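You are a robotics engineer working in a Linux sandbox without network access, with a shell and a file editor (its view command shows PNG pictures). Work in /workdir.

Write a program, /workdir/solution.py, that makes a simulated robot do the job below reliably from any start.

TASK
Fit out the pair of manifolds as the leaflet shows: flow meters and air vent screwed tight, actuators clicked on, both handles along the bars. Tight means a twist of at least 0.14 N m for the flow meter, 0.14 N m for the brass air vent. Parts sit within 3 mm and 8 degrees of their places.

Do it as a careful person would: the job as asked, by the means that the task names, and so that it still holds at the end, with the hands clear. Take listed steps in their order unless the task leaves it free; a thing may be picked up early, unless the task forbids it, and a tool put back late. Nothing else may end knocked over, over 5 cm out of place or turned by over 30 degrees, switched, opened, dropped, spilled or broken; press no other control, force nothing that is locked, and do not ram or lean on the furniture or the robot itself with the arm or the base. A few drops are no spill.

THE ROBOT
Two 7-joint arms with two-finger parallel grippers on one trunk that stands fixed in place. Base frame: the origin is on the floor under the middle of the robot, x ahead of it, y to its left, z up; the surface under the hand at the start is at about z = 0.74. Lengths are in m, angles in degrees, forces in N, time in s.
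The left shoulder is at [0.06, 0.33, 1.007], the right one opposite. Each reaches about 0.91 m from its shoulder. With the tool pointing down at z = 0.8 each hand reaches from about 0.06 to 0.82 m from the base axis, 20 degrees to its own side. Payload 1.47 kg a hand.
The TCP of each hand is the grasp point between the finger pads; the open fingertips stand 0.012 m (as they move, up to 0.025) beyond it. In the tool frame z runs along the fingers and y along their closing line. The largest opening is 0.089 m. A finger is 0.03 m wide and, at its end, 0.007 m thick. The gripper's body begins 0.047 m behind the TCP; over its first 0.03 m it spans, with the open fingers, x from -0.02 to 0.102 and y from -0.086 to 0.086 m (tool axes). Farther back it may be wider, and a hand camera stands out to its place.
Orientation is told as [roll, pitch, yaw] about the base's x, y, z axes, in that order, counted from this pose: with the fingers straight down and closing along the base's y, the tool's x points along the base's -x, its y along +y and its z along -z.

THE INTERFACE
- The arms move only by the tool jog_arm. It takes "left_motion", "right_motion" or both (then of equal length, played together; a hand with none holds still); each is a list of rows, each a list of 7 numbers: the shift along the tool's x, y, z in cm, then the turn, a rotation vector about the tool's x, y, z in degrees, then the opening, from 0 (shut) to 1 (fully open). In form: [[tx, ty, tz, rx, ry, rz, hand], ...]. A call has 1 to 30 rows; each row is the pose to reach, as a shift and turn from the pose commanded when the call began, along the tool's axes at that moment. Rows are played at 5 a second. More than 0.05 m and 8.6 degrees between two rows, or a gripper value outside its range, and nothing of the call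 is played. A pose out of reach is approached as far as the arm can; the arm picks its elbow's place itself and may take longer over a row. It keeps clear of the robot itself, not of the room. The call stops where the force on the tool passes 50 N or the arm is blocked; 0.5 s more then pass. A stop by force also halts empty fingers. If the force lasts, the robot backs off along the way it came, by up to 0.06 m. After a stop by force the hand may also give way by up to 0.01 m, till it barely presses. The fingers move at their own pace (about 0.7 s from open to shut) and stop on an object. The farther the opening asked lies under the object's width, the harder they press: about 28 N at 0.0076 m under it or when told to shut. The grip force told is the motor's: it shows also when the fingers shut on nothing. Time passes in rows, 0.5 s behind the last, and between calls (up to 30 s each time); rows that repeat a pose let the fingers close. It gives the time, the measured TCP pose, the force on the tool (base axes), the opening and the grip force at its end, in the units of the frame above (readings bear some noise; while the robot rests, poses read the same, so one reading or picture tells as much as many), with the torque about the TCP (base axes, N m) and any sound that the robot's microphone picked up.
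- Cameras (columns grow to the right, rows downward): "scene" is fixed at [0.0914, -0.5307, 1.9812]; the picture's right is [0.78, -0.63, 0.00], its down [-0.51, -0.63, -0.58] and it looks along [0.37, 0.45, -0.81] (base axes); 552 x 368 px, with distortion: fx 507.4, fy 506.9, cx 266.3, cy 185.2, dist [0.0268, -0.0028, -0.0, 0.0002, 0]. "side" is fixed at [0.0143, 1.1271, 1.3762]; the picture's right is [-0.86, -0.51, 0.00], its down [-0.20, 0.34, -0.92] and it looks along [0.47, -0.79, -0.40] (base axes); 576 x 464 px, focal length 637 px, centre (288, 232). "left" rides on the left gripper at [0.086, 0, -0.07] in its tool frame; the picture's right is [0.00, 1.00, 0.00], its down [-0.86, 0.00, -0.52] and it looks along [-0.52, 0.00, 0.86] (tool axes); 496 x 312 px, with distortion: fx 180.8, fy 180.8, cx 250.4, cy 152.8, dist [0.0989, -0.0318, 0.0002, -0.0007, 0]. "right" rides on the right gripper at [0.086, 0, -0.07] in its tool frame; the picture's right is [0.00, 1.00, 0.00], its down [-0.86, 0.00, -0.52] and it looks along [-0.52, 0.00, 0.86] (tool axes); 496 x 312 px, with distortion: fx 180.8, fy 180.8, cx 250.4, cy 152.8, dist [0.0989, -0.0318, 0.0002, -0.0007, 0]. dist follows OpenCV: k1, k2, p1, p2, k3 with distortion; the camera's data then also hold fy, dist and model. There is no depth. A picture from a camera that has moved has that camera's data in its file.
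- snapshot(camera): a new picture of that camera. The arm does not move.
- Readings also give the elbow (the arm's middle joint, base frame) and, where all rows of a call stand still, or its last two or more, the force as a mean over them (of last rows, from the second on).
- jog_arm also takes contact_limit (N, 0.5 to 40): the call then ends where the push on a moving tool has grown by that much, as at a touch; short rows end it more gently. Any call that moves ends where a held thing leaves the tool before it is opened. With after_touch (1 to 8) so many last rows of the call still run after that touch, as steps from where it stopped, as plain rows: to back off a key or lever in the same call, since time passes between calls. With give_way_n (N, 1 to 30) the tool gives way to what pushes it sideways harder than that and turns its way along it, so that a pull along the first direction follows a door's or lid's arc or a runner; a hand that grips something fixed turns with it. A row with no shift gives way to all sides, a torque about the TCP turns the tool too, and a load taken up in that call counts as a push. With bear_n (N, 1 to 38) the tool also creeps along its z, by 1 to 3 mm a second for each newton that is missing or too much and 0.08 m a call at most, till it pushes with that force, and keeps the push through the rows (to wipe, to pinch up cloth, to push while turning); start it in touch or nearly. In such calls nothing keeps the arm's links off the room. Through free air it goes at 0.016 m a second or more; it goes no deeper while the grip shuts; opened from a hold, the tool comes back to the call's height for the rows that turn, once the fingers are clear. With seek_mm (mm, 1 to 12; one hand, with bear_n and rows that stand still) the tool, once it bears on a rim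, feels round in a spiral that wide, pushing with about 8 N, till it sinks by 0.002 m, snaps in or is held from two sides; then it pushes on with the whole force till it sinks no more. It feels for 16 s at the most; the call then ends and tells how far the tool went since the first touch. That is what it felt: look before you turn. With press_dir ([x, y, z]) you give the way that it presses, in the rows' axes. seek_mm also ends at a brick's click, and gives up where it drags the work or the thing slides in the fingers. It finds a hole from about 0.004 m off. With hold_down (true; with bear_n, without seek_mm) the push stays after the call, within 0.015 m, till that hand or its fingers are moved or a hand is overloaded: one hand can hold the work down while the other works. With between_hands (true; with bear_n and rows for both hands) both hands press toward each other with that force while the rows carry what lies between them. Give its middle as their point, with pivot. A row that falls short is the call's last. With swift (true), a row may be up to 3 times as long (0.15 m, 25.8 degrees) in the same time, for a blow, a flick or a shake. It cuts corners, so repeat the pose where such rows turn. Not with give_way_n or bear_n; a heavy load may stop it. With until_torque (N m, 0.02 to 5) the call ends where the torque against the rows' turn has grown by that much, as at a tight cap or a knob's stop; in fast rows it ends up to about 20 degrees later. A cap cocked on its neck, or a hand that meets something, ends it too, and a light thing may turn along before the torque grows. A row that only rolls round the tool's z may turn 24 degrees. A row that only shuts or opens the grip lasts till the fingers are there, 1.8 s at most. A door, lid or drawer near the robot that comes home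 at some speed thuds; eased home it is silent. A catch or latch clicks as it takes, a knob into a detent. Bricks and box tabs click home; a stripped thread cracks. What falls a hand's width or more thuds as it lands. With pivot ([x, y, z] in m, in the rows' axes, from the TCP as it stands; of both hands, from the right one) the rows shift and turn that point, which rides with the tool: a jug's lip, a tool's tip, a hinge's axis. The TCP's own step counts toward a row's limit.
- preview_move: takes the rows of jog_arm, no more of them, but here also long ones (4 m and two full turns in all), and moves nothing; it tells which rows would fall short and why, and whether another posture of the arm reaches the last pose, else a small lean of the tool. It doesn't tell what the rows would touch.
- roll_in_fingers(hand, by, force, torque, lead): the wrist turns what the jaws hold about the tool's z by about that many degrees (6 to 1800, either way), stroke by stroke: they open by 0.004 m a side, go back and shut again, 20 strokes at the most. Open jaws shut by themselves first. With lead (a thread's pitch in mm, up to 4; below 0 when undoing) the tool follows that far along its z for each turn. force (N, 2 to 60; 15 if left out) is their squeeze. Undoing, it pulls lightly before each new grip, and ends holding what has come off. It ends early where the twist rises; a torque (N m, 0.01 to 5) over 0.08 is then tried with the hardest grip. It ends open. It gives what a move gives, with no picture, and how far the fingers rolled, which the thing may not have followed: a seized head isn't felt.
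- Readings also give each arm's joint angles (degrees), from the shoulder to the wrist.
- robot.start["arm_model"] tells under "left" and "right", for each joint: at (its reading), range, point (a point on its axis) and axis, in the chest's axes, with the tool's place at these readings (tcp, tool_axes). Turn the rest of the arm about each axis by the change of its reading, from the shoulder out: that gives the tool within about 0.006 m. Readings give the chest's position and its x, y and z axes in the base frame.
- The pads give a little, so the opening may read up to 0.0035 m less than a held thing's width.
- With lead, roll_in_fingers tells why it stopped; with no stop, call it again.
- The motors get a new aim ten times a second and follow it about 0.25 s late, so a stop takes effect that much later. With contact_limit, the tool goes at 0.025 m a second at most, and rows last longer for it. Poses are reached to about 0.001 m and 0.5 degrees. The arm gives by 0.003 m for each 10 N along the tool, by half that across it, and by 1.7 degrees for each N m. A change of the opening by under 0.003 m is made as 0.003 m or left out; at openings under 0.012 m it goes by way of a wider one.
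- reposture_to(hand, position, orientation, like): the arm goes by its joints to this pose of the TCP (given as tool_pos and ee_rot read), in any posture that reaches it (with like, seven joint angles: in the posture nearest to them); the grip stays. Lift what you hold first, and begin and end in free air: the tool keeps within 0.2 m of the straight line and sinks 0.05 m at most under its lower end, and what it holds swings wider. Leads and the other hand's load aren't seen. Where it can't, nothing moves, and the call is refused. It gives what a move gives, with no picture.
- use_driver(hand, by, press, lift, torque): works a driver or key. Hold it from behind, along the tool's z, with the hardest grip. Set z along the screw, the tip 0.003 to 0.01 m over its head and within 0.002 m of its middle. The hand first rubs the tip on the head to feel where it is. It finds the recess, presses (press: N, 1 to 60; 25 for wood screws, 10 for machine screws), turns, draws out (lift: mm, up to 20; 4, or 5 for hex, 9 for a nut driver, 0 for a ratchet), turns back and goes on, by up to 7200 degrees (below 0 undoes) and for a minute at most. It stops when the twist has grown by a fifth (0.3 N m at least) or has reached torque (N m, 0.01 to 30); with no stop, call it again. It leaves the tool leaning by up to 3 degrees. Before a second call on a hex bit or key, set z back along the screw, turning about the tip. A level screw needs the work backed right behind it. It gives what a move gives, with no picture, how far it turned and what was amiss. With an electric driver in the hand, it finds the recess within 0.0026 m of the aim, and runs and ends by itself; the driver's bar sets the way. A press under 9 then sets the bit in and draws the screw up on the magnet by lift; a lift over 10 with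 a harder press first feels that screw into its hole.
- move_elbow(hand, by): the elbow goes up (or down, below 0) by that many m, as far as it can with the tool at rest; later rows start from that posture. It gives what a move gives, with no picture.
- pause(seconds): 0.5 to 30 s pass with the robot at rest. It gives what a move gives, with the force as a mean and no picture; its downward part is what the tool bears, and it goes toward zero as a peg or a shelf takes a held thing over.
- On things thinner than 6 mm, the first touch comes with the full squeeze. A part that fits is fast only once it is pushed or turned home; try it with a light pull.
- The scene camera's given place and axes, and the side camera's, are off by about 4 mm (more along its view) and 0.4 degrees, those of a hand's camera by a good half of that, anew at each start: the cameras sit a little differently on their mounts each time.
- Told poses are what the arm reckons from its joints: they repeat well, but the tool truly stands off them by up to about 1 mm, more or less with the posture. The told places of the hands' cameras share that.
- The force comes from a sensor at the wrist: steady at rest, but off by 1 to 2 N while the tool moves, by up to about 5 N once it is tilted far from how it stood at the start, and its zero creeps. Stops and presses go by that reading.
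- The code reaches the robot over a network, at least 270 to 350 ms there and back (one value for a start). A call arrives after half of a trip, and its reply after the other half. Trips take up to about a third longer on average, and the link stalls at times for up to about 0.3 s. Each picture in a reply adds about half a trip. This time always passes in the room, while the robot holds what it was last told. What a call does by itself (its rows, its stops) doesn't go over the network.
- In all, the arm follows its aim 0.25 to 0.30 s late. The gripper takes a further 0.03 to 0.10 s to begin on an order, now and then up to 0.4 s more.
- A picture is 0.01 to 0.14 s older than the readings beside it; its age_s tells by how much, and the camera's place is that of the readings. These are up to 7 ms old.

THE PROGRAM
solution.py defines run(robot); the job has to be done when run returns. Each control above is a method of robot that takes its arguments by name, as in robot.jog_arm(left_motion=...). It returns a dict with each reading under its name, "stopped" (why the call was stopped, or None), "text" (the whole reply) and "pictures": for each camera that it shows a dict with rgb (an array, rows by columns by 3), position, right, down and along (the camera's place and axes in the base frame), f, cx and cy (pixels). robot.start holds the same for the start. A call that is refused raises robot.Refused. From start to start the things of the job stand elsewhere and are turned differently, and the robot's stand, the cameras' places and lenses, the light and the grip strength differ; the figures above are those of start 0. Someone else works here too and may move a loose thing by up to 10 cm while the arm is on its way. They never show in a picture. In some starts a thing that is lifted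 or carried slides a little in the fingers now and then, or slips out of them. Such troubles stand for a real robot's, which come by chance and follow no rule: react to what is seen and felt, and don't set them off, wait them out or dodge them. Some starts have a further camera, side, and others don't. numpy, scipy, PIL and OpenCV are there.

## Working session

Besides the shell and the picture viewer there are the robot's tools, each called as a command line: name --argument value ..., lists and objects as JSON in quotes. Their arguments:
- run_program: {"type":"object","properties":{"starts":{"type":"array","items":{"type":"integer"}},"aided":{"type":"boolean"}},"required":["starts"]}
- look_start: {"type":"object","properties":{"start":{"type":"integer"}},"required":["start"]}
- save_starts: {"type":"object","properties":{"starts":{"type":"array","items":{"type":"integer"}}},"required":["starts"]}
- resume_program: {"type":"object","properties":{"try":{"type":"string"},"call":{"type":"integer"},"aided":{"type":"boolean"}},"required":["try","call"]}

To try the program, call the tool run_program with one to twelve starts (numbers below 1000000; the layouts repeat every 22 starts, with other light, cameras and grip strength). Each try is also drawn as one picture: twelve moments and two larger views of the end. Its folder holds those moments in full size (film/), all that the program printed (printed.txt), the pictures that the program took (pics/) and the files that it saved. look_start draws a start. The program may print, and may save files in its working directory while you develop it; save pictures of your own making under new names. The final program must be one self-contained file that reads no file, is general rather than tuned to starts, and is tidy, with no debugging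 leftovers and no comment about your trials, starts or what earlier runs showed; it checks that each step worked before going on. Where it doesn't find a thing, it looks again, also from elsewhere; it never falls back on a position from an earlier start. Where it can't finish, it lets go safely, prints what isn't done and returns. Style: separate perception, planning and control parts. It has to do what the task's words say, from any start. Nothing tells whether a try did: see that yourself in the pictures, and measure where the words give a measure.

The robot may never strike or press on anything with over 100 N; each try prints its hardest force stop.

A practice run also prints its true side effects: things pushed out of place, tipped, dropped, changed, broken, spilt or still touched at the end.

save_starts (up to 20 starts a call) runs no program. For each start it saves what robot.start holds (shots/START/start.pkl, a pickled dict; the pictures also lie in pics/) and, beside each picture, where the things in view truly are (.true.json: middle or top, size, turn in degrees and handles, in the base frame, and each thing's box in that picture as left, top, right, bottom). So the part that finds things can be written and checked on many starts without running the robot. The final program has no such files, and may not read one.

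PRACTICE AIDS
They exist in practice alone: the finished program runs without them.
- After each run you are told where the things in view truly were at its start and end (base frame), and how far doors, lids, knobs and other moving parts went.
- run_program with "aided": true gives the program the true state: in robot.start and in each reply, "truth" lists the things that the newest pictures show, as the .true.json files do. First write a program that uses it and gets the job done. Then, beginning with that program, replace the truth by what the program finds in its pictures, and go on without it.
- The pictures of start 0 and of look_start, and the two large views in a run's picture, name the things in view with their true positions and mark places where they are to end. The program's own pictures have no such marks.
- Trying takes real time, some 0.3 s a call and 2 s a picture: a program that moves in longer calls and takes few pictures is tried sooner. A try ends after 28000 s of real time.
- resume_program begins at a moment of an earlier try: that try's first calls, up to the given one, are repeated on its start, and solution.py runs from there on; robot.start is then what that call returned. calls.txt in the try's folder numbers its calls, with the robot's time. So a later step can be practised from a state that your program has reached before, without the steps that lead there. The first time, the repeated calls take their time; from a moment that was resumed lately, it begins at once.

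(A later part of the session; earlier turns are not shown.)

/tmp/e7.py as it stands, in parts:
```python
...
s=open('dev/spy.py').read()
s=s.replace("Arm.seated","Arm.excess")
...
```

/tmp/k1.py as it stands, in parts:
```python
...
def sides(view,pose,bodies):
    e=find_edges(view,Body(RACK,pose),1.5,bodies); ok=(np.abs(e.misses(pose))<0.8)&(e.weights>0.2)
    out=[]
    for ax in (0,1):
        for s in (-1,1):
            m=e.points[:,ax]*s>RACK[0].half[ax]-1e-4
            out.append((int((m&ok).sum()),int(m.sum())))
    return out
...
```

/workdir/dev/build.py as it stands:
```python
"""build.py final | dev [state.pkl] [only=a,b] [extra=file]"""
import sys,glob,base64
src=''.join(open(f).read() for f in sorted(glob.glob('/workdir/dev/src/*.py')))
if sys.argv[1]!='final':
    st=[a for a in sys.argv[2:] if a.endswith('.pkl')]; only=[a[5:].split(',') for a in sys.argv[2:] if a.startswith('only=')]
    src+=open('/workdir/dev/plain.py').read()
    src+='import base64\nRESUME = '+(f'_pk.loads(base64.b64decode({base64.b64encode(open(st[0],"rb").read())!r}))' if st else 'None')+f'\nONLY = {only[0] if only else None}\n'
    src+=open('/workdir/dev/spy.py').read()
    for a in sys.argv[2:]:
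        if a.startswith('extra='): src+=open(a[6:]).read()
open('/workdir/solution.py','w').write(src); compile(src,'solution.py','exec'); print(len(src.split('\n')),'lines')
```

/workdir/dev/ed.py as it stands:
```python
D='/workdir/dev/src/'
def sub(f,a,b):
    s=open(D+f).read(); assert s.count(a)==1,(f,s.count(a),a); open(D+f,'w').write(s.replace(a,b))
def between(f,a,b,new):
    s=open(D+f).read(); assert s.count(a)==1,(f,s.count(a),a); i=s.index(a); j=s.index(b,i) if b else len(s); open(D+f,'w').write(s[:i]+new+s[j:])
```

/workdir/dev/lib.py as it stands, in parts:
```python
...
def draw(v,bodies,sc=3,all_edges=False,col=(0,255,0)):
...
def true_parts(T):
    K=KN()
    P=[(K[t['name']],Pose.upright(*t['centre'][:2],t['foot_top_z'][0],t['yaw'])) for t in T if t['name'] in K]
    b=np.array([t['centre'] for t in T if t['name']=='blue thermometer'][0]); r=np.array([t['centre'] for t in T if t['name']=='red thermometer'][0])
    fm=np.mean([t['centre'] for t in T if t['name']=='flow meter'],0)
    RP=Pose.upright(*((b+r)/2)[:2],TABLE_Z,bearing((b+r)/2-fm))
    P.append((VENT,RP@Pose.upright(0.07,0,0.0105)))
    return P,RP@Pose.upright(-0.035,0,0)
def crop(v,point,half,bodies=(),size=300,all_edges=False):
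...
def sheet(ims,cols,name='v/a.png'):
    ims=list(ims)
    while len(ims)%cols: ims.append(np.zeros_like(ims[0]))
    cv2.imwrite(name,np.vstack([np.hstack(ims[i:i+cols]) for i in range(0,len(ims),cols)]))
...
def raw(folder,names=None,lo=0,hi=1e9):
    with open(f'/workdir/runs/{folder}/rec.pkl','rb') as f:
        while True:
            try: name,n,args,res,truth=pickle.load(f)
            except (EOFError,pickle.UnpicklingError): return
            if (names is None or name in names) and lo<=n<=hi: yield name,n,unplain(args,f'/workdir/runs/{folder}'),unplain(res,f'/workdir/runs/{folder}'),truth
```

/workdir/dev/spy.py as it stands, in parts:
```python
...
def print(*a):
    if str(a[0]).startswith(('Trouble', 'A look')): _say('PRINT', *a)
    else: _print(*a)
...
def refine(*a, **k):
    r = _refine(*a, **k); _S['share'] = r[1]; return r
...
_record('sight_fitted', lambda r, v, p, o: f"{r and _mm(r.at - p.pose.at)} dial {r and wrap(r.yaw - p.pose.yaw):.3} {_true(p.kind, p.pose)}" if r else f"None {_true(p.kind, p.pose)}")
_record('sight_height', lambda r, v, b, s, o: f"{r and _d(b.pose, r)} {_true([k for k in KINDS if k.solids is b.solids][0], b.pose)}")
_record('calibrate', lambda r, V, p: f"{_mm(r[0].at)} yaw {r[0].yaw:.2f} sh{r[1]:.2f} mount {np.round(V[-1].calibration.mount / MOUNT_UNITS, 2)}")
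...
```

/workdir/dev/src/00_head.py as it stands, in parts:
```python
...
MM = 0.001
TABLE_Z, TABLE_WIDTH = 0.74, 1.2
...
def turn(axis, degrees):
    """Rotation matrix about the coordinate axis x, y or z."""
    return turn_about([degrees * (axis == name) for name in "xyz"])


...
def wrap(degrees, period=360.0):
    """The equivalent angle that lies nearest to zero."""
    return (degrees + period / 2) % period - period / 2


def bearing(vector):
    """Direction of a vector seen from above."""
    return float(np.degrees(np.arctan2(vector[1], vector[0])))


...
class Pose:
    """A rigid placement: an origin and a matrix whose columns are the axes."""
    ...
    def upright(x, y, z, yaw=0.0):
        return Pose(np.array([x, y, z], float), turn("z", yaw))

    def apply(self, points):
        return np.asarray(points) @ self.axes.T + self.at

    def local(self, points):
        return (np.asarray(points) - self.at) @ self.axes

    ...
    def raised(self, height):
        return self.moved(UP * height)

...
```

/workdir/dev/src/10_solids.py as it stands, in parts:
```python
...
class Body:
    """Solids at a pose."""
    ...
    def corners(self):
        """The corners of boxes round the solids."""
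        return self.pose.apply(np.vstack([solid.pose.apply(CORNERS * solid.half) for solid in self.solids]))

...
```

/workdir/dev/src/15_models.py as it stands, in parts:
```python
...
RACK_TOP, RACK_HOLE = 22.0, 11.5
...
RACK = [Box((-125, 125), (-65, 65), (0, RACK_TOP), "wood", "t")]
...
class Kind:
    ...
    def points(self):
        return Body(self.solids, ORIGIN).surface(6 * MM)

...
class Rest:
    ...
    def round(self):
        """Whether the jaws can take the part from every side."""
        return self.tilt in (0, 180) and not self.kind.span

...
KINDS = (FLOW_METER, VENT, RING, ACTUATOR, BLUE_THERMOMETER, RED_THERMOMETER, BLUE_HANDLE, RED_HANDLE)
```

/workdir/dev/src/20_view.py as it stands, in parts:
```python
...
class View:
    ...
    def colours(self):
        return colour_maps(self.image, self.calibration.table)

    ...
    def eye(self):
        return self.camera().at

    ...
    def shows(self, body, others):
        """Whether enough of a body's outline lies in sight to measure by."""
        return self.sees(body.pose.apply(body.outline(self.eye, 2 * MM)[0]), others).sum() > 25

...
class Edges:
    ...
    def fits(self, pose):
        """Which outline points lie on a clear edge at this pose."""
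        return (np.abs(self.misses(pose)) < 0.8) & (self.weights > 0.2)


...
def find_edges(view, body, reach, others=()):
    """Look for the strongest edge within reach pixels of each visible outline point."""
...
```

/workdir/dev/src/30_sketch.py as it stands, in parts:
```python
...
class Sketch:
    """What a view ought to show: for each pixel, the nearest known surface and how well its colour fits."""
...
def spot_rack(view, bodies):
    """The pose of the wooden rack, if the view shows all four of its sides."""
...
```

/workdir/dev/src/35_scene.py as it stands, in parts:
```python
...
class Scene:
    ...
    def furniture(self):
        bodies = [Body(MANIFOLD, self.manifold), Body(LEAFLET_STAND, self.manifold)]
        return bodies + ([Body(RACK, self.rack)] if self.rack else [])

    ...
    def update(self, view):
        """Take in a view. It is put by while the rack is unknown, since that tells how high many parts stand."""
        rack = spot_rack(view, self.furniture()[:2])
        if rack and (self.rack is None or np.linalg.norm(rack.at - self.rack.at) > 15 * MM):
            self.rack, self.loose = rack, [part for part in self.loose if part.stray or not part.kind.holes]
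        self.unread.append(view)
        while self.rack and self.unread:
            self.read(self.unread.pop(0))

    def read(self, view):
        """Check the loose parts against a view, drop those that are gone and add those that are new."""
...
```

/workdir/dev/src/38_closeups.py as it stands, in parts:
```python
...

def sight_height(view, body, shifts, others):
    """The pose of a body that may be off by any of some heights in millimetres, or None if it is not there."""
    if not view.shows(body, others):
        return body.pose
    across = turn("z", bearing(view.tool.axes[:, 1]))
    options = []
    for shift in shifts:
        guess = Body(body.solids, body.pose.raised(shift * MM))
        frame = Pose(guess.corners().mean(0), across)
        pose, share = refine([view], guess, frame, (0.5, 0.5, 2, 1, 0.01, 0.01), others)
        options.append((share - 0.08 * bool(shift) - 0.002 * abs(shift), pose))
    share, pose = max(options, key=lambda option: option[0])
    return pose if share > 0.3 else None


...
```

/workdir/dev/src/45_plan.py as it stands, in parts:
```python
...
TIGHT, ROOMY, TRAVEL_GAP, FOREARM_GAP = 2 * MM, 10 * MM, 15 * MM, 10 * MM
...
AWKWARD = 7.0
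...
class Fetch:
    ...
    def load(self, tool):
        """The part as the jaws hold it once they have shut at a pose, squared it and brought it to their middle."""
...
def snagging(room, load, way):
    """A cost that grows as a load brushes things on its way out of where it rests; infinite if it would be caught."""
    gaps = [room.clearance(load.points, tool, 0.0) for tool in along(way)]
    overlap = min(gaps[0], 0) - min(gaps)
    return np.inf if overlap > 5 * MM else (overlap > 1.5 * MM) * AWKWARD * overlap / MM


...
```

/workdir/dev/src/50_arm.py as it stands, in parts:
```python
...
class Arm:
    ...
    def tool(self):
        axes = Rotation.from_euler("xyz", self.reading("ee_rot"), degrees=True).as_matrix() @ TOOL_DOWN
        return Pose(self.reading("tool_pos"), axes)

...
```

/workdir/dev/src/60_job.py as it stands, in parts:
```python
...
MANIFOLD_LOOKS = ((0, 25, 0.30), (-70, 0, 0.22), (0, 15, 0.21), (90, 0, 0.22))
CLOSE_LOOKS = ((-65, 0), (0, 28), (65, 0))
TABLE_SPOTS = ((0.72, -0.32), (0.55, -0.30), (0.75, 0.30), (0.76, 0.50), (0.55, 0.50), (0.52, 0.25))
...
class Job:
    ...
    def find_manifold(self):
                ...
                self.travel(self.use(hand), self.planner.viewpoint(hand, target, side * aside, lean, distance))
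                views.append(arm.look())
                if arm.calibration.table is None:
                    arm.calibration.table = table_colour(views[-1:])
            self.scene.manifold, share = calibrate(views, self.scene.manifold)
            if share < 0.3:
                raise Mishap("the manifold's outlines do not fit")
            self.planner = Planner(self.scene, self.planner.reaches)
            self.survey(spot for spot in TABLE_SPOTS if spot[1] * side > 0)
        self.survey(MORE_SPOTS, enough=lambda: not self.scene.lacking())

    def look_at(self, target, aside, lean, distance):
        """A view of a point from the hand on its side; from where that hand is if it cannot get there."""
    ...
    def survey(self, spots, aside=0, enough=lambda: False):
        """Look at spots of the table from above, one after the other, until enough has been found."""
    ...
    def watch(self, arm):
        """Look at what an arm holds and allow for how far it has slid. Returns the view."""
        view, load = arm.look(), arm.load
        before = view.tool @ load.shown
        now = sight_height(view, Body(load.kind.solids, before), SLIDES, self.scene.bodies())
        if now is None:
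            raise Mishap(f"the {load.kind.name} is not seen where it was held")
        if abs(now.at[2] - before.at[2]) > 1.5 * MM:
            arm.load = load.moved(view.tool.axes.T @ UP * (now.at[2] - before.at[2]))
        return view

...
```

```bash
cd /workdir; cat dev/src/25_manifold.py | sed -n 40,81p; grep -n "rack" dev/src/30_sketch.py | head; cat > /tmp/h1.py <<'EOF'
exec(open('/workdir/dev/lib.py').read())
ims=[]
for n,k,a,r,t in raw('033_start78',['sight_height'],515,526):
    view,body,shifts,others=a; across=turn('z',bearing(view.tool.axes[:,1])); print(k)
    for shift in (2.5,0,-2.5,-5,-7.5):
        guess=Body(body.solids,body.pose.raised(shift*MM)); frame=Pose(guess.corners().mean(0),across)
        pose,share=refine([view],guess,frame,(0.5,0.5,2,1,0.01,0.01),others)
        print('  ',shift,round(share,2),(across.T@(pose.at-body.pose.at)*1000).round(1),round(pose.tilt,1))
    ims+=[crop(view,body.pose.apply([0,0,0.03]),0.045,[Body(body.solids,r)]),crop(view,body.pose.apply([0,0,0.03]),0.045)]
sheet(ims[:4],4)
EOF
OMP_NUM_THREADS=1 python /tmp/h1.py
```

```text
        pixels = view.project(np.dstack([grid, np.full(grid.shape[:2], TABLE_Z + height * MM)]))
        maps.append(cv2.blur(sample(view.colours[colour], pixels) * view.inside(pixels), (3, 3)))
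    best = (-1.0, None)
    for yaw in np.arange(-30, 30.1, 1.5):
        score = 0
        for (_, _, places, weight), evidence in zip(marks, maps):
            for i, j in np.round(places * MM @ turn("z", yaw)[:2, :2].T / step).astype(int):
                score = score + weight / len(places) * evidence[margin + i:i - margin, margin + j:j - margin]
        i, j = np.unravel_index(score.argmax(), score.shape)
        if score[i, j] > best[0]:
            best = (score[i, j], Pose.upright(xs[margin + i], ys[margin + j], TABLE_Z, yaw))
    return best[1], best[0] / sum(mark[3] for mark in marks)


def shifted(pose, change):
    """A pose after a shift in millimetres and a turn about the vertical."""
    return Pose(pose.at + change[:3] * MM, turn("z", change[3]) @ pose.axes)


def calibrate(views, pose):
    """Fit the manifold's pose and the cameras' mounts together to its outlines in several views.

    Returns the pose and the share of the outline points that found their edge.
    """
    calibrations = list({id(view.calibration): view.calibration for view in views}.values())
    slot = {id(calibration): 3 + 6 * k for k, calibration in enumerate(calibrations)}
    spread = np.tile([3, 3, 3, 0.3, 0.3, 0.3], len(calibrations))
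    start, values = pose, np.r_[0, 0, 0, np.concatenate([c.mount / MOUNT_UNITS for c in calibrations])]

    def residuals(values, found, scale):
        pose = shifted(start, np.insert(values[:3], 2, 0))
        mounts = [values[slot[id(edges.view.calibration)]:][:6] * MOUNT_UNITS for edges in found]
        misses = [0.2 * edges.weights * soften(edges.misses(pose, mount), scale) for edges, mount in zip(found, mounts)]
        return np.concatenate([*misses, values[3:] / spread])

    for reach in (7, 6, 5, 4, 3, 2.5, 2, 1.5):
        found = [find_edges(view, Body(MANIFOLD, pose), reach) for view in views]
        values = least_squares(residuals, values, max_nfev=6, args=(found, reach / 3)).x
        pose = shifted(start, np.insert(values[:3], 2, 0))
        for calibration in calibrations:
            calibration.mount = values[slot[id(calibration)]:][:6] * MOUNT_UNITS
    return pose, float(np.concatenate([edges.fits(pose) for edges in found]).mean())
168:def spot_rack(view, bodies):
169:    """The pose of the wooden rack, if the view shows all four of its sides."""
516
   2.5 0.85 [-0.3  2.1  1.9] 1.1
   0 0.75 [-0.3  0.5 -0.5] 0.3
   -2.5 0.75 [-0.3  0.5 -0.7] 0.4
   -5 0.75 [-0.3  0.5 -0.9] 0.6
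   -7.5 0.19 [-0.2 -0.3 -7.9] 0.3
522
   2.5 0.34 [-0.3  0.2  0.1] 0.1
   0 0.82 [-0.1  1.8 -1.3] 1.4
   -2.5 0.7 [-0.   0.1 -3.2] 0.2
   -5 0.71 [-0.  -0.  -3.7] 0.1
   -7.5 0.71 [-0.  -0.1 -3.9] 0.3
525
   2.5 0.41 [-0.2  0.3  0.1] 0.3
   0 0.8 [-0.   1.7 -1.3] 1.4
   -2.5 0.67 [-0.   0.8 -1.5] 0.3
   -5 0.71 [ 0.  -0.1 -3.7] 0.1
   -7.5 0.71 [ 0.  -0.1 -3.9] 0.3
```

View /workdir/v/a.png

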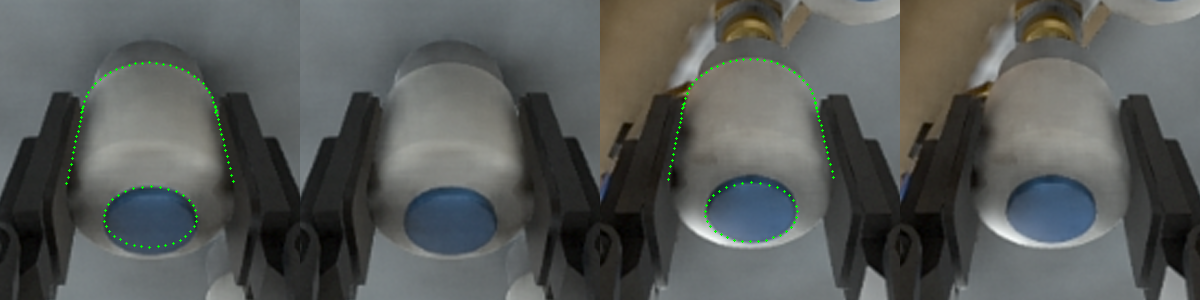

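```bash
cd /workdir; sed -n 160,190p dev/src/30_sketch.py; cat > /tmp/h2.py <<'EOF'
exec(open('/workdir/dev/lib.py').read())
TN={'lock ring':'red lock ring','actuator':'valve actuator','red handle':'red butterfly handle','blue handle':'blue butterfly handle'}
def foot(kind,pose,T):
    ts=[t for t in T if t['name']==TN.get(kind.name,kind.name)]
    if not ts: return None
    t=min(ts,key=lambda t:np.linalg.norm(t['centre']-pose.apply(kind.centre)))
    return (t['foot_top_z'][0]-pose.at[2])*1000 if np.linalg.norm(t['centre']-pose.apply(kind.centre))<0.03 and t['tilt']<5 else None
def variant(view,body,others,slack,pen,side):
    across=turn('z',bearing(view.tool.axes[:,1])); options=[]
    for shift in np.arange(5,-13,-2.5):
        guess=Body(body.solids,body.pose.raised(shift*MM)); frame=Pose(guess.corners().mean(0),across)
        pose,share=refine([view],guess,frame,slack,others)
        d=(pose.apply(guess.pose.local(frame.at))-frame.at)*1000
        options.append((share,shift,np.hypot(*d[:2]),(pose.at[2]-body.pose.at[2])*1000))
    return options
out=[]
for run in sorted(glob.glob('runs/03[13]*'))[int(sys.argv[1])::2]:
    e0=None
    for n,k,a,r,T in raw(run[5:],['sight_height']):
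        view,body,shifts,others=a; kind=min(KINDS,key=lambda K:abs(len(K.solids)-len(body.solids))+sum(np.abs(s.half-t.half).sum()+(s.colour!=t.colour) for s,t in zip(K.solids,body.solids)))
        if len(shifts)==1: e0=r and foot(kind,r,T); last=None
        elif shifts[0]==5 and e0 is not None and view.shows(body,others):
            e=foot(kind,body.pose,T)
            if e is None: continue
            out.append((run[5:],k,kind.name,e-e0,[variant(view,body,others,s,0,0) for s in ((0.5,0.5,2,1,0.01,0.01),(0.15,0.15,2,0.4,0.01,0.01),(0.05,0.05,2,0.1,0.01,0.01))]))
pickle.dump(out,open(f'/tmp/h2_{sys.argv[1]}.pkl','wb')); print(len(out))
EOF
export OMP_NUM_THREADS=1; (timeout 560 python /tmp/h2.py 0 & timeout 560 python /tmp/h2.py 1; wait)
```

```text
        mask = cv2.morphologyEx(mask, cv2.MORPH_OPEN, np.ones((2, 2), np.uint8))
        _, _, stats, middles = cv2.connectedComponentsWithStats(mask)
        depths = sample(self.depth.astype(np.float32), middles[1:], cv2.INTER_NEAREST)
        counts = stats[1:, cv2.CC_STAT_AREA]
        areas = counts * (depths / self.view.focal[0] / MM) ** 2
        return [middles[1 + k] for k in np.argsort(-areas)[:10] if areas[k] > 60 and counts[k] > 10]


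def spot_rack(view, bodies):
    """The pose of the wooden rack, if the view shows all four of its sides."""
    sketch, level = Sketch(view, bodies), TABLE_Z + RACK_TOP * MM
    low = sketch.eye[2] + sketch.rays[..., 2] * sketch.depth < TABLE_Z + MM
    mask = (low & (view.colours["wood"] > 0.5) & (sketch.fit < 0.5)).astype(np.uint8)
    _, labels, stats, _ = cv2.connectedComponentsWithStats(cv2.morphologyEx(mask, cv2.MORPH_OPEN, np.ones((5, 5))))
    for label in 1 + np.argsort(-stats[1:, cv2.CC_STAT_AREA])[:3]:
        rays = sketch.rays[labels == label]
        places = sketch.eye[:2] + rays[:, :2] * (level - sketch.eye[2]) / rays[:, 2:]
        (x, y), size, yaw = cv2.minAreaRect((places / MM).astype(np.float32))
        if np.abs(np.sort(size)[::-1] - 2 * RACK[0].half[:2] / MM).max() < 25:
            pose = Pose.upright(x * MM, y * MM, TABLE_Z, yaw + 90 * (size[1] > size[0]))
            pose, _ = refine([view], Body(RACK, pose), pose, (8, 8, 0.1, 0.01, 0.01, 4), bodies, (5, 4, 3, 2))
            edges = find_edges(view, Body(RACK, pose), 1.5, bodies)
            places = edges.points[edges.fits(pose), :2] / RACK[0].half[:2]
            if (np.c_[places, -places] > 0.999).sum(0).min() >= 12:
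                return pose
    return None

227
255
```

```bash
cd /workdir; cat > /tmp/h3.py <<'EOF'
import pickle,numpy as np
D=pickle.load(open('/tmp/h2_0.pkl','rb'))+pickle.load(open('/tmp/h2_1.pkl','rb'))
print('true slides >1.5:',[(d[0][-2:],d[1],d[2],round(d[3],1)) for d in D if abs(d[3])>1.5])
for v in range(3):
  for pen,side in ((0.08,0),(0.08,0.1),(0.03,0.1),(0.03,0)):
    E=[];low=0
    for d in D:
        sc,est=max((sh-pen*bool(s)-0.002*abs(s)-side*sd,z) for sh,s,sd,z in d[4][v]); low+=sc<0.3
        E.append((est if abs(est)>1.5 else 0)-d[3])
    E=np.array(E); print(v,pen,side,'rms %.2f'%E.std(),'low',low,[(D[i][0][-2:],D[i][1],D[i][2][:8],round(D[i][3],1),round(E[i],1)) for i in np.argsort(-abs(E))[:4]],(abs(E)>2).sum())
EOF
python /tmp/h3.py | sed 's/np.float64//g'
cat > /tmp/r1.py <<'EOF'
exec(open('/workdir/dev/lib.py').read())
ims=[]
for n,k,a,r,T in raw('033_start79',['update'],0,60):
    S,view=a
    if view.eye[1]>0: continue
    bodies=S.furniture()[:2]; sketch,level=Sketch(view,bodies),TABLE_Z+RACK_TOP*MM
    low = sketch.eye[2] + sketch.rays[..., 2] * sketch.depth < TABLE_Z + MM
    mask = (low & (view.colours["wood"] > 0.5) & (sketch.fit < 0.5)).astype(np.uint8); mask=cv2.morphologyEx(mask, cv2.MORPH_OPEN, np.ones((5, 5)))
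    _, labels, stats, _ = cv2.connectedComponentsWithStats(mask); im=draw(view,[],1); o=[]
    for label in 1 + np.argsort(-stats[1:, cv2.CC_STAT_AREA])[:2]:
        rays = sketch.rays[labels == label]; places = sketch.eye[:2] + rays[:, :2] * (level - sketch.eye[2]) / rays[:, 2:]
        (x, y), size, yaw = cv2.minAreaRect((places / MM).astype(np.float32)); o.append(np.round([x,y,*size,yaw]).tolist())
        if np.abs(np.sort(size)[::-1] - 2 * RACK[0].half[:2] / MM).max() < 25:
            pose = Pose.upright(x * MM, y * MM, TABLE_Z, yaw + 90 * (size[1] > size[0]))
            pose, _ = refine([view], Body(RACK, pose), pose, (8, 8, 0.1, 0.01, 0.01, 4), bodies, (5, 4, 3, 2))
            edges = find_edges(view, Body(RACK, pose), 1.5, bodies); places = edges.points[edges.fits(pose), :2] / RACK[0].half[:2]
            o.append((np.c_[places, -places] > 0.999).sum(0).tolist()); im=draw(view,[Body(RACK,pose)],1)
    print(k,o); im=im.copy(); cs,_=cv2.findContours(mask,cv2.RETR_LIST,cv2.CHAIN_APPROX_NONE); cv2.drawContours(im,cs,-1,(255,0,255),1); ims.append(im)
sheet(ims[:4],2)
EOF
OMP_NUM_THREADS=1 python /tmp/r1.py
```

```text
true slides >1.5: [('58', 629, 'blue thermometer', (-2.8)), ('62', 609, 'actuator', (-1.5)), ('64', 495, 'actuator', (-2.8)), ('64', 561, 'actuator', (-2.1)), ('72', 583, 'actuator', (-4.4)), ('72', 751, 'red handle', (-1.7)), ('76', 122, 'flow meter', (-7.2)), ('76', 414, 'lock ring', (5.5)), ('76', 560, 'actuator', (-2.1)), ('76', 593, 'actuator', (-2.7)), ('76', 625, 'actuator', (-1.7)), ('78', 522, 'actuator', (-4.1)), ('78', 525, 'actuator', (-4.0)), ('78', 531, 'actuator', (-3.8)), ('78', 534, 'actuator', (-4.2)), ('78', 540, 'actuator', (-3.8)), ('78', 543, 'actuator', (-3.7)), ('78', 581, 'actuator', (-2.0)), ('56', 564, 'actuator', (-1.6)),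 ('59', 119, 'flow meter', (-2.5)), ('65', 196, 'flow meter', (-3.9)), ('65', 461, 'lock ring', (-1.6)), ('65', 570, 'actuator', (-3.4)), ('65', 573, 'actuator', (-3.2)), ('67', 194, 'flow meter', (-2.6)), ('71', 490, 'actuator', (-1.8))]
0 0.08 0 rms 0.82 low 0 [('78', 534, 'actuator', (-4.2), (4.2)), ('78', 522, 'actuator', (-4.1), (4.1)), ('78', 525, 'actuator', (-4.0), (4.0)), ('78', 540, 'actuator', (-3.8), (3.8))] 31
0 0.08 0.1 rms 0.76 low 0 [('78', 534, 'actuator', (-4.2), (4.2)), ('78', 522, 'actuator', (-4.1), (4.1)), ('78', 525, 'actuator', (-4.0), (4.0)), ('78', 540, 'actuator', (-3.8), (3.8))] 24
0 0.03 0.1 rms 0.80 low 0 [('78', 534, 'actuator', (-4.2), (4.2)), ('78', 522, 'actuator', (-4.1), (4.1)), ('78', 525, 'actuator', (-4.0), (4.0)), ('78', 540, 'actuator', (-3.8), (3.8))] 29
0 0.03 0 rms 0.85 low 0 [('78', 534, 'actuator', (-4.2), (4.2)), ('78', 522, 'actuator', (-4.1), (4.1)), ('78', 525, 'actuator', (-4.0), (4.0)), ('78', 540, 'actuator', (-3.8), (3.8))] 35
1 0.08 0 rms 0.48 low 0 [('76', 418, 'lock rin', (-1.1), (3.2)), ('76', 593, 'actuator', (-2.7), (2.7)), ('76', 414, 'lock rin', (5.5), (2.5)), ('78', 543, 'actuator', (-3.7), (2.1))] 5
1 0.08 0.1 rms 0.47 low 0 [('76', 418, 'lock rin', (-1.1), (3.2)), ('76', 593, 'actuator', (-2.7), (2.7)), ('76', 414, 'lock rin', (5.5), (2.5)), ('78', 581, 'actuator', (-2.0), (2.0))] 4
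1 0.03 0.1 rms 0.47 low 0 [('77', 465, 'lock rin', (-0.4), (-3.4)), ('76', 418, 'lock rin', (-1.1), (3.2)), ('76', 414, 'lock rin', (5.5), (2.5)), ('78', 581, 'actuator', (-2.0), (2.0))] 4
1 0.03 0 rms 0.47 low 0 [('77', 465, 'lock rin', (-0.4), (-3.4)), ('76', 418, 'lock rin', (-1.1), (3.2)), ('76', 414, 'lock rin', (5.5), (2.5)), ('78', 581, 'actuator', (-2.0), (2.0))] 4
2 0.08 0 rms 0.46 low 0 [('76', 418, 'lock rin', (-1.1), (2.9)), ('76', 414, 'lock rin', (5.5), (2.7)), ('78', 543, 'actuator', (-3.7), (2.1)), ('78', 581, 'actuator', (-2.0), (2.0))] 4
2 0.08 0.1 rms 0.46 low 0 [('76', 418, 'lock rin', (-1.1), (2.9)), ('76', 414, 'lock rin', (5.5), (2.7)), ('78', 543, 'actuator', (-3.7), (2.1)), ('78', 581, 'actuator', (-2.0), (2.0))] 4
2 0.03 0.1 rms 0.47 low 0 [('77', 465, 'lock rin', (-0.4), (-3.4)), ('76', 418, 'lock rin', (-1.1), (2.9)), ('76', 414, 'lock rin', (5.5), (2.7)), ('78', 581, 'actuator', (-2.0), (2.0))] 4
2 0.03 0 rms 0.47 low 0 [('77', 465, 'lock rin', (-0.4), (-3.4)), ('76', 418, 'lock rin', (-1.1), (2.9)), ('76', 414, 'lock rin', (5.5), (2.7)), ('78', 581, 'actuator', (-2.0), (2.0))] 4
12 [[609.0, -197.0, 199.0, 134.0, 1.0], [748.0, 8.0, 10.0, 37.0, 1.0]]
14 [[582.0, -197.0, 250.0, 133.0, 1.0], [23, 48, 10, 42], [734.0, -7.0, 8.0, 14.0, 1.0]]
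46 [[578.0, -203.0, 242.0, 148.0, 0.0], [0, 15, 22, 36], [463.0, -149.0, 31.0, 13.0, 87.0]]
48 [[631.0, -202.0, 155.0, 147.0, 1.0]]
50 [[686.0, -257.0, 42.0, 19.0, 0.0]]
52 [[582.0, -194.0, 251.0, 135.0, 1.0], [7, 42, 26, 26], [449.0, -540.0, 88.0, 22.0, 77.0]]
54 [[583.0, -193.0, 250.0, 134.0, 1.0], [27, 45, 1, 22], [692.0, -243.0, 37.0, 35.0, 13.0]]
```

View /workdir/v/a.png

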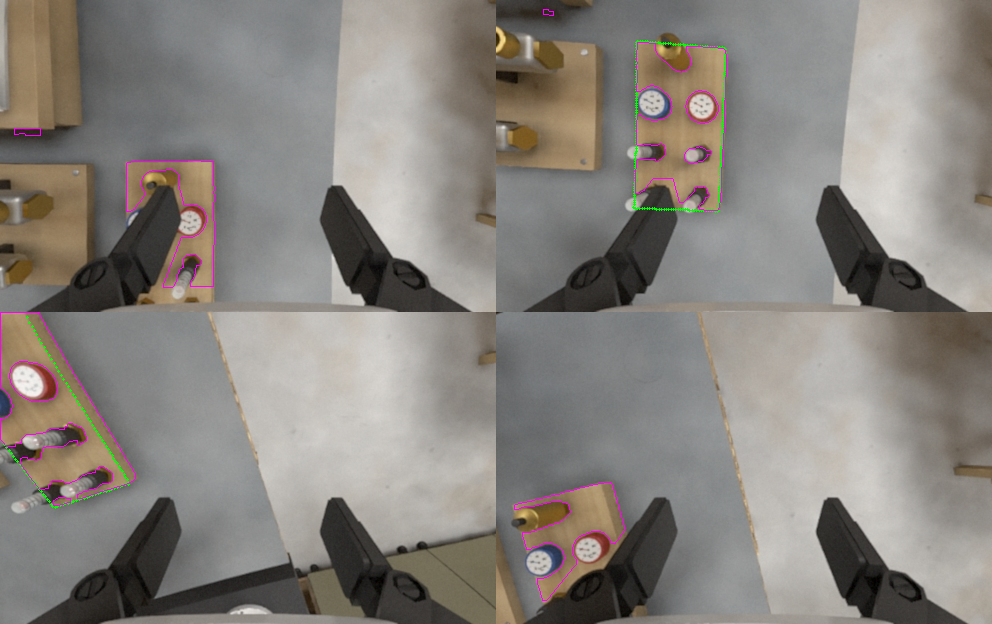

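```bash
cd /workdir; python - <<'EOF'
exec(open('dev/ed.py').read())
f='30_sketch.py'
sub(f,'''def spot_rack(view, bodies):
    """The pose of the wooden rack, if the view shows all four of its sides."""
    sketch,''','''def spot_rack(views, bodies):
    """The pose of the wooden rack, if the last of some views shows it and all of them together show its four sides."""
    view = views[-1]
    sketch,''')
sub(f,'''            edges = find_edges(view, Body(RACK, pose), 1.5, bodies)
            places = edges.points[edges.fits(pose), :2] / RACK[0].half[:2]
''','''            pose, _ = refine(views, Body(RACK, pose), pose, (4, 4, 0.1, 0.01, 0.01, 2), bodies)
            found = [find_edges(other, Body(RACK, pose), 1.5, bodies) for other in views]
            places = np.vstack([edges.points[edges.fits(pose), :2] for edges in found]) / RACK[0].half[:2]
''')
sub('35_scene.py','''        rack = spot_rack(view, self.furniture()[:2])
''','''        self.unread.append(view)
        rack = spot_rack(self.unread[-8:], self.furniture()[:2])
''')
sub('35_scene.py','''        self.unread.append(view)
        while self''','''        while self''')
f='38_closeups.py'
sub(f,'''def sight_height(view, body, shifts, others):
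    """The pose of a body that may be off by any of some heights in millimetres, or None if it is not there."""
''','''def sight_height(view, body, shifts, others, play=0.5):
    """The pose of a body that is off by one of some heights and by some play to the sides; None if it is not there.

    The heights and the play are in millimetres.
    """
''')
sub(f,"(0.5, 0.5, 2, 1, 0.01, 0.01)","(play, play, 2, 2 * play, 0.01, 0.01)")
f='60_job.py'
sub(f,"SLIDES, self.scene.bodies())","SLIDES, self.scene.bodies(), 0.15)")
sub(f,'''            self.survey(spot for spot in TABLE_SPOTS if spot[1] * side > 0)
''','''            self.survey(spot for spot in TABLE_SPOTS if spot[1] * side > 0)
            for aside, spot in RACK_LOOKS * (hand == "right"):
                self.survey([self.scene.manifold.apply(spot)[:2]], aside, lambda: self.scene.rack)
''')
sub(f,'''CLOSE_LOOKS =''','''RACK_LOOKS = tuple(product((0, 60, -60), ((-0.08, -0.36, 0), (0.06, -0.36, 0))))
CLOSE_LOOKS =''')
EOF
sed -i "s/lambda r, v, b, s, o: /lambda r, v, b, s, o, *p: /" dev/spy.py
python dev/build.py final; python dev/lint.py
cat > /tmp/r2.py <<'EOF'
exec(open('/workdir/dev/lib.py').read())
for run in sorted(glob.glob('runs/03[13]*'))[int(sys.argv[1])::2]:
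    V=[]; o=run[-2:]
    for n,k,a,r,T in raw(run[5:],['update'],0,56):
        S,view=a
        if view.eye[1]>0 or k>56: continue
        V.append(view); t=time.time(); R=spot_rack(V,S.furniture()[:2])
        if R:
            _,RT=true_parts(T) if sum(t['name']=='flow meter' for t in T)==4 and sum('thermo' in t['name'] for t in T)==2 else (0,None)
            o+=f' #{k} {((R.at-RT.at)*1000).round(1)[:2]} {wrap(R.yaw-RT.yaw,180):.1f} {time.time()-t:.1f}s' if RT else f' #{k}'; break
    print(o,flush=True)
EOF
export OMP_NUM_THREADS=1; (timeout 560 python /tmp/r2.py 0 & timeout 560 python /tmp/r2.py 1; wait) | sort | tr '\n' '|'; echo; . dev/sh.sh; S 033_start78 629 646 190 | grep -v snapshot
```

```text
2462 lines
undefined []
attrs ['Refused', 'x']
unused []
long []
55 #14 [0.8 0.7] 0.1 0.1s|56 #14 [1.3 0. ] 0.3 0.2s|58 #15 [0.7 1.1] 0.3 0.1s|59 #12 [ 0.8 -0.6] -0.3 0.1s|60 #12 [ 0.9 -0.4] -0.2 0.1s|61 #12 [ 0.5 -0.2] -0.2 0.1s|62 #14 [ 0.9 -0.5] -0.2 0.2s|63 #14 [ 0.1 -0.3] 0.2 0.1s|64 #14 [0.2 1.2] -0.4 0.2s|65 #15 [ 0.9 -1. ] -0.0 0.1s|66 #14 [0.3 0.8] -0.1 0.1s|67 #12 [0.4 1.2] 0.0 0.1s|68 #12 [-0.2 -0.2] 0.1 0.1s|69 #14 [1.6 0.4] -0.1 0.1s|70 #14 [ 0.8 -0.1] -0.2 0.1s|71 #12 [-0.5  0.8] 0.0 0.1s|72 #14 [-0.3  1. ] -0.1 0.1s|73 #12 [0.2 0.1] 0.3 0.1s|74 #14 [1.2 0.6] 0.1 0.1s|75 #12 [ 0.7 -0.8] -0.1 0.1s|76 #13 [ 1.8 -0.9] -0.2 0.1s|77 #12 [0.9 0.2] 0.2 0.1s|78 #14 [0.7 0.1] 0.0 0.2s|79 #46 [0.3 0.1] 0.1 0.2s|
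 #629 t1476 l jog3 [554.8 5.5 925.6] h-30 l0 F [-0.7, 0.6, 0.6] Tz -0.02 o0.0  
===== actuator 1 n629 t1476 real2168
* fetch left actuator [731.7 176.5 740.0] tilt0 lean25 spin0 rise2 shift0 back45 (7.6s)
#630 t1487 l jog5 [489.0 154.1 901.8] h-15 l13 F [-0.8, 1.3, 0.9] Tz -0.06 o0.0  
#631 t1490 l jog6 [713.1 176.1 879.7] h-0 l25 F [-1.3, 2.1, 0.8] Tz -0.15 o0.0 J10,30,4,101,-18,26,28 
#632 t1491 l jog1 [712.2 176.7 861.0] h0 l25 F [-1.3, 2.5, 0.7] Tz -0.18 o0.0  
#633 t1492 l jog1 [712.2 176.8 861.2] h0 l25 F [-1.1, 2.3, 0.9] Tz -0.17 o50.8  
* update missing {}  (0.2s)
* fetch left actuator [731.3 176.4 740.0] tilt0 lean-2.5 spin180 rise2 shift8 back0 (1.4s)
#635 t1496 l jog1 [711.9 176.1 879.3] h0 l25 F [-1.2, 2.5, 0.7] Tz -0.17 o50.8  
#636 t1502 l jog25 [722.7 176.3 880.1] h180 l3 F [-0.3, 0.9, 1.2] Tz -0.02 o50.8 J-9,52,39,64,-32,71,-152 
#637 t1503 l jog1 [723.2 176.4 857.6] h180 l3 F [-0.5, 0.7, 0.8] Tz -0.02 o50.8  
> take 
 #638 t1504 l jog1 [723.3 176.1 858.1] h180 l3 F [-0.6, 1.0, 0.9] Tz -0.02 o50.8  
 #639 t1508 l jog12 con=7.0 [723.7 175.8 785.9] h180 l3 F [-0.9, 0.9, 1.1] Tz -0.03 o50.8 J-8,58,36,69,-35,61,-150 
 * sight_resting actuator d[-1.03 0.24 -0.01] r[-0.  -0.1 -0. ] sh0.69 true-est [0.7 -0.7 0.0] tilt 0/0.1 yaw -57/0 (0.0s)
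 #641 t1510 l jog1 [722.8 176.8 786.1] h180 l3 F [-0.8, 0.8, 1.2] Tz -0.03 o51.2  
 #642 t1512 l jog1 [722.7 176.5 785.9] h180 l3 F [-0.9, 1.0, 1.3] Tz -0.02 o41.7  
 * sight_height d[0.06 0.62 0.20] r[-0.  -0.2  0. ] true-est [0.7 -0.5 0.0] tilt 0/0.2 yaw -57/0 (0.0s)
 #644 t1515 l jog6 [720.8 175.6 856.4] h-180 l2 F [-8.0, 1.6, 0.9] Tz -0.01 o41.7 J-9,54,40,65,-34,70,-151 
 #645 t1516 l jog1 [720.6 175.5 856.1] h180 l2 F [-13.3, 1.3, 0.1] Tz -0.02 o41.7  
 #646 t1519 l jog12 [728.6 179.3 790.3] h-180 l3 F [-5.2, 3.5, 3.0] Tz 0.02 o41.7 J-9,59,37,68,-36,61,-150 
 > put_back 
```

```bash
cd /workdir; python - <<'EOF'
exec(open('dev/ed.py').read())
sub('45_plan.py','''    overlap = min(gaps[0], 0) - min(gaps)
    return np.inf if overlap > 5 * MM else (overlap > 1.5 * MM) * AWKWARD * overlap / MM
''','''    loss = max(0.0, min(gaps[0], TIGHT) - min(gaps))
    return np.inf if loss > 6 * MM else 3 * loss / MM
''')
EOF
export OMP_NUM_THREADS=1; (timeout 570 python dev/fuzz.py normal "range(0,22,2)" & timeout 570 python dev/fuzz.py normal "range(1,22,2)"; wait) | sort -n | sed 's/ f1.* at:[^ ]*//; s/\/l0//g' | cut -c1-190
```

```text
0 25s l4:l20 l3:l20 l2:l40+7 l1:l-7.5+7 a4:l0 a3:l0 a2:l0 a1:l0 br:r0 rr:r0 be:l0 re:l0
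1 23s l4:l20 l3:l20+7 l2:l40+7b l1:l55b a4:l0 a3:l0 a2:l0 a1:l-7.5 br:r0 rr:r10 be:l0 re:l0
2 21s l4:l20 l3:l20 l2:l30b l1:l55b a4:l0 a3:l0 a2:l0 a1:l0 br:r0 rr:r0 be:l10 re:l0
3 20s l4:l20 l3:l20 l2:l20 l1:l50b a4:l0 a3:l0 a2:l0 a1:l0 br:r0 rr:r0 be:l0 re:l0
4 20s l4:l20 l3:l20 l2:l20+7 l1:l40b a4:l0 a3:l0 a2:l0 a1:l0 br:r0 rr:r0 be:l10 re:l0
5 15s l4:l10 l3:l0 l2:l0 l1:l-5+7 a4:l0 a3:l0 a2:l0 a1:l0 br:r0 rr:r0 be:l20 re:l0
6 21s l4:l20 l3:l20 l2:l10 l1:l40 a4:l0 a3:l0 a2:l0 a1:l-7.5 br:r0 rr:r0 be:l0 re:l0
7 18s l4:l20 l3:l20 l2:l30+7 l1:l40b a4:l0 a3:l0 a2:l0 a1:l10b br:r0 rr:r10 be:l30 re:l0
8 25s l4:l20 l3:l20 l2:l10 l1:l30b a4:l0 a3:l0 a2:l0 a1:l25+7b[4s] br:r0 rr:r0[4s] be:l0 re:l0
9 22s l4:l20 l3:l20 l2:l30 l1:l50b a4:l0 a3:l0 a2:l0 a1:l-10 br:r0 rr:r0 be:l30 re:l0
10 19s l4:l20 l3:l20 l2:l10 l1:l30 a4:l0 a3:l0 a2:l0 a1:l0 br:r0 rr:r10 be:l30 re:l0
11 20s l4:l20 l3:l20 l2:l30+7 l1:l45b a4:l0 a3:l0 a2:l0 a1:l0 br:r0 rr:r0 be:l10 re:l0
12 17s l4:l20 l3:l10 l2:l10 l1:l40 a4:l0 a3:l0 a2:l0 a1:l20+20b br:r0 rr:r0 be:l0 re:l0
13 19s l4:l0 l3:l0 l2:l30 l1:l-5+7 a4:l0 a3:l0 a2:l0 a1:l0 br:r0 rr:r10[8s] be:l10 re:l0
14 22s l4:l10 l3:l10 l2:l40b l1:l-5+7 a4:l0 a3:l0 a2:l0 a1:l0 br:r0 rr:r10[6s] be:l10 re:l0
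15 22s l4:l20 l3:l30 l2:l40+7 l1:l-7.5 a4:l0 a3:l0 a2:l0 a1:l0 br:r0 rr:r0 be:l0 re:l0
16 24s l4:l20 l3:l20 l2:l10 l1:l10 a4:l0 a3:l0 a2:l0 a1:l-7.5 br:r40[6s] rr:r30 be:l0 re:l0
17 22s l4:l20 l3:l20 l2:l10 l1:l20 a4:l0 a3:l0 a2:l0 a1:l-10 br:r0 rr:r0[4s] be:l0 re:l0
18 17s l4:l20 l3:l20 l2:l40b l1:l-2.5+7 a4:l0 a3:l0 a2:l0 a1:l0 br:r0 rr:r0 be:l0 re:l0
19 22s l4:l20 l3:l20 l2:l10 l1:l40 a4:l0 a3:l0 a2:l0 a1:l0 br:r0 rr:r0 be:l30 re:l0
20 21s l4:l20 l3:l20+7 l2:l40+7 l1:l55b a4:l0 a3:l0 a2:l0 a1:l0 br:r0 rr:r0 be:l0 re:l0
21 22s l4:l20 l3:l10 l2:l40+7 l1:l50b a4:l0 a3:l0 a2:l0 a1:l0 br:r0 rr:r0 be:l10 re:l0
```

```bash
cd /workdir && python dev/build.py final && python dev/lint.py && wc -l solution.py && ls runs | tail -5
```

```text
2462 lines
undefined []
attrs ['Refused', 'x']
unused []
long []
2461 solution.py
033_start75
033_start76
033_start77
033_start78
033_start79
```

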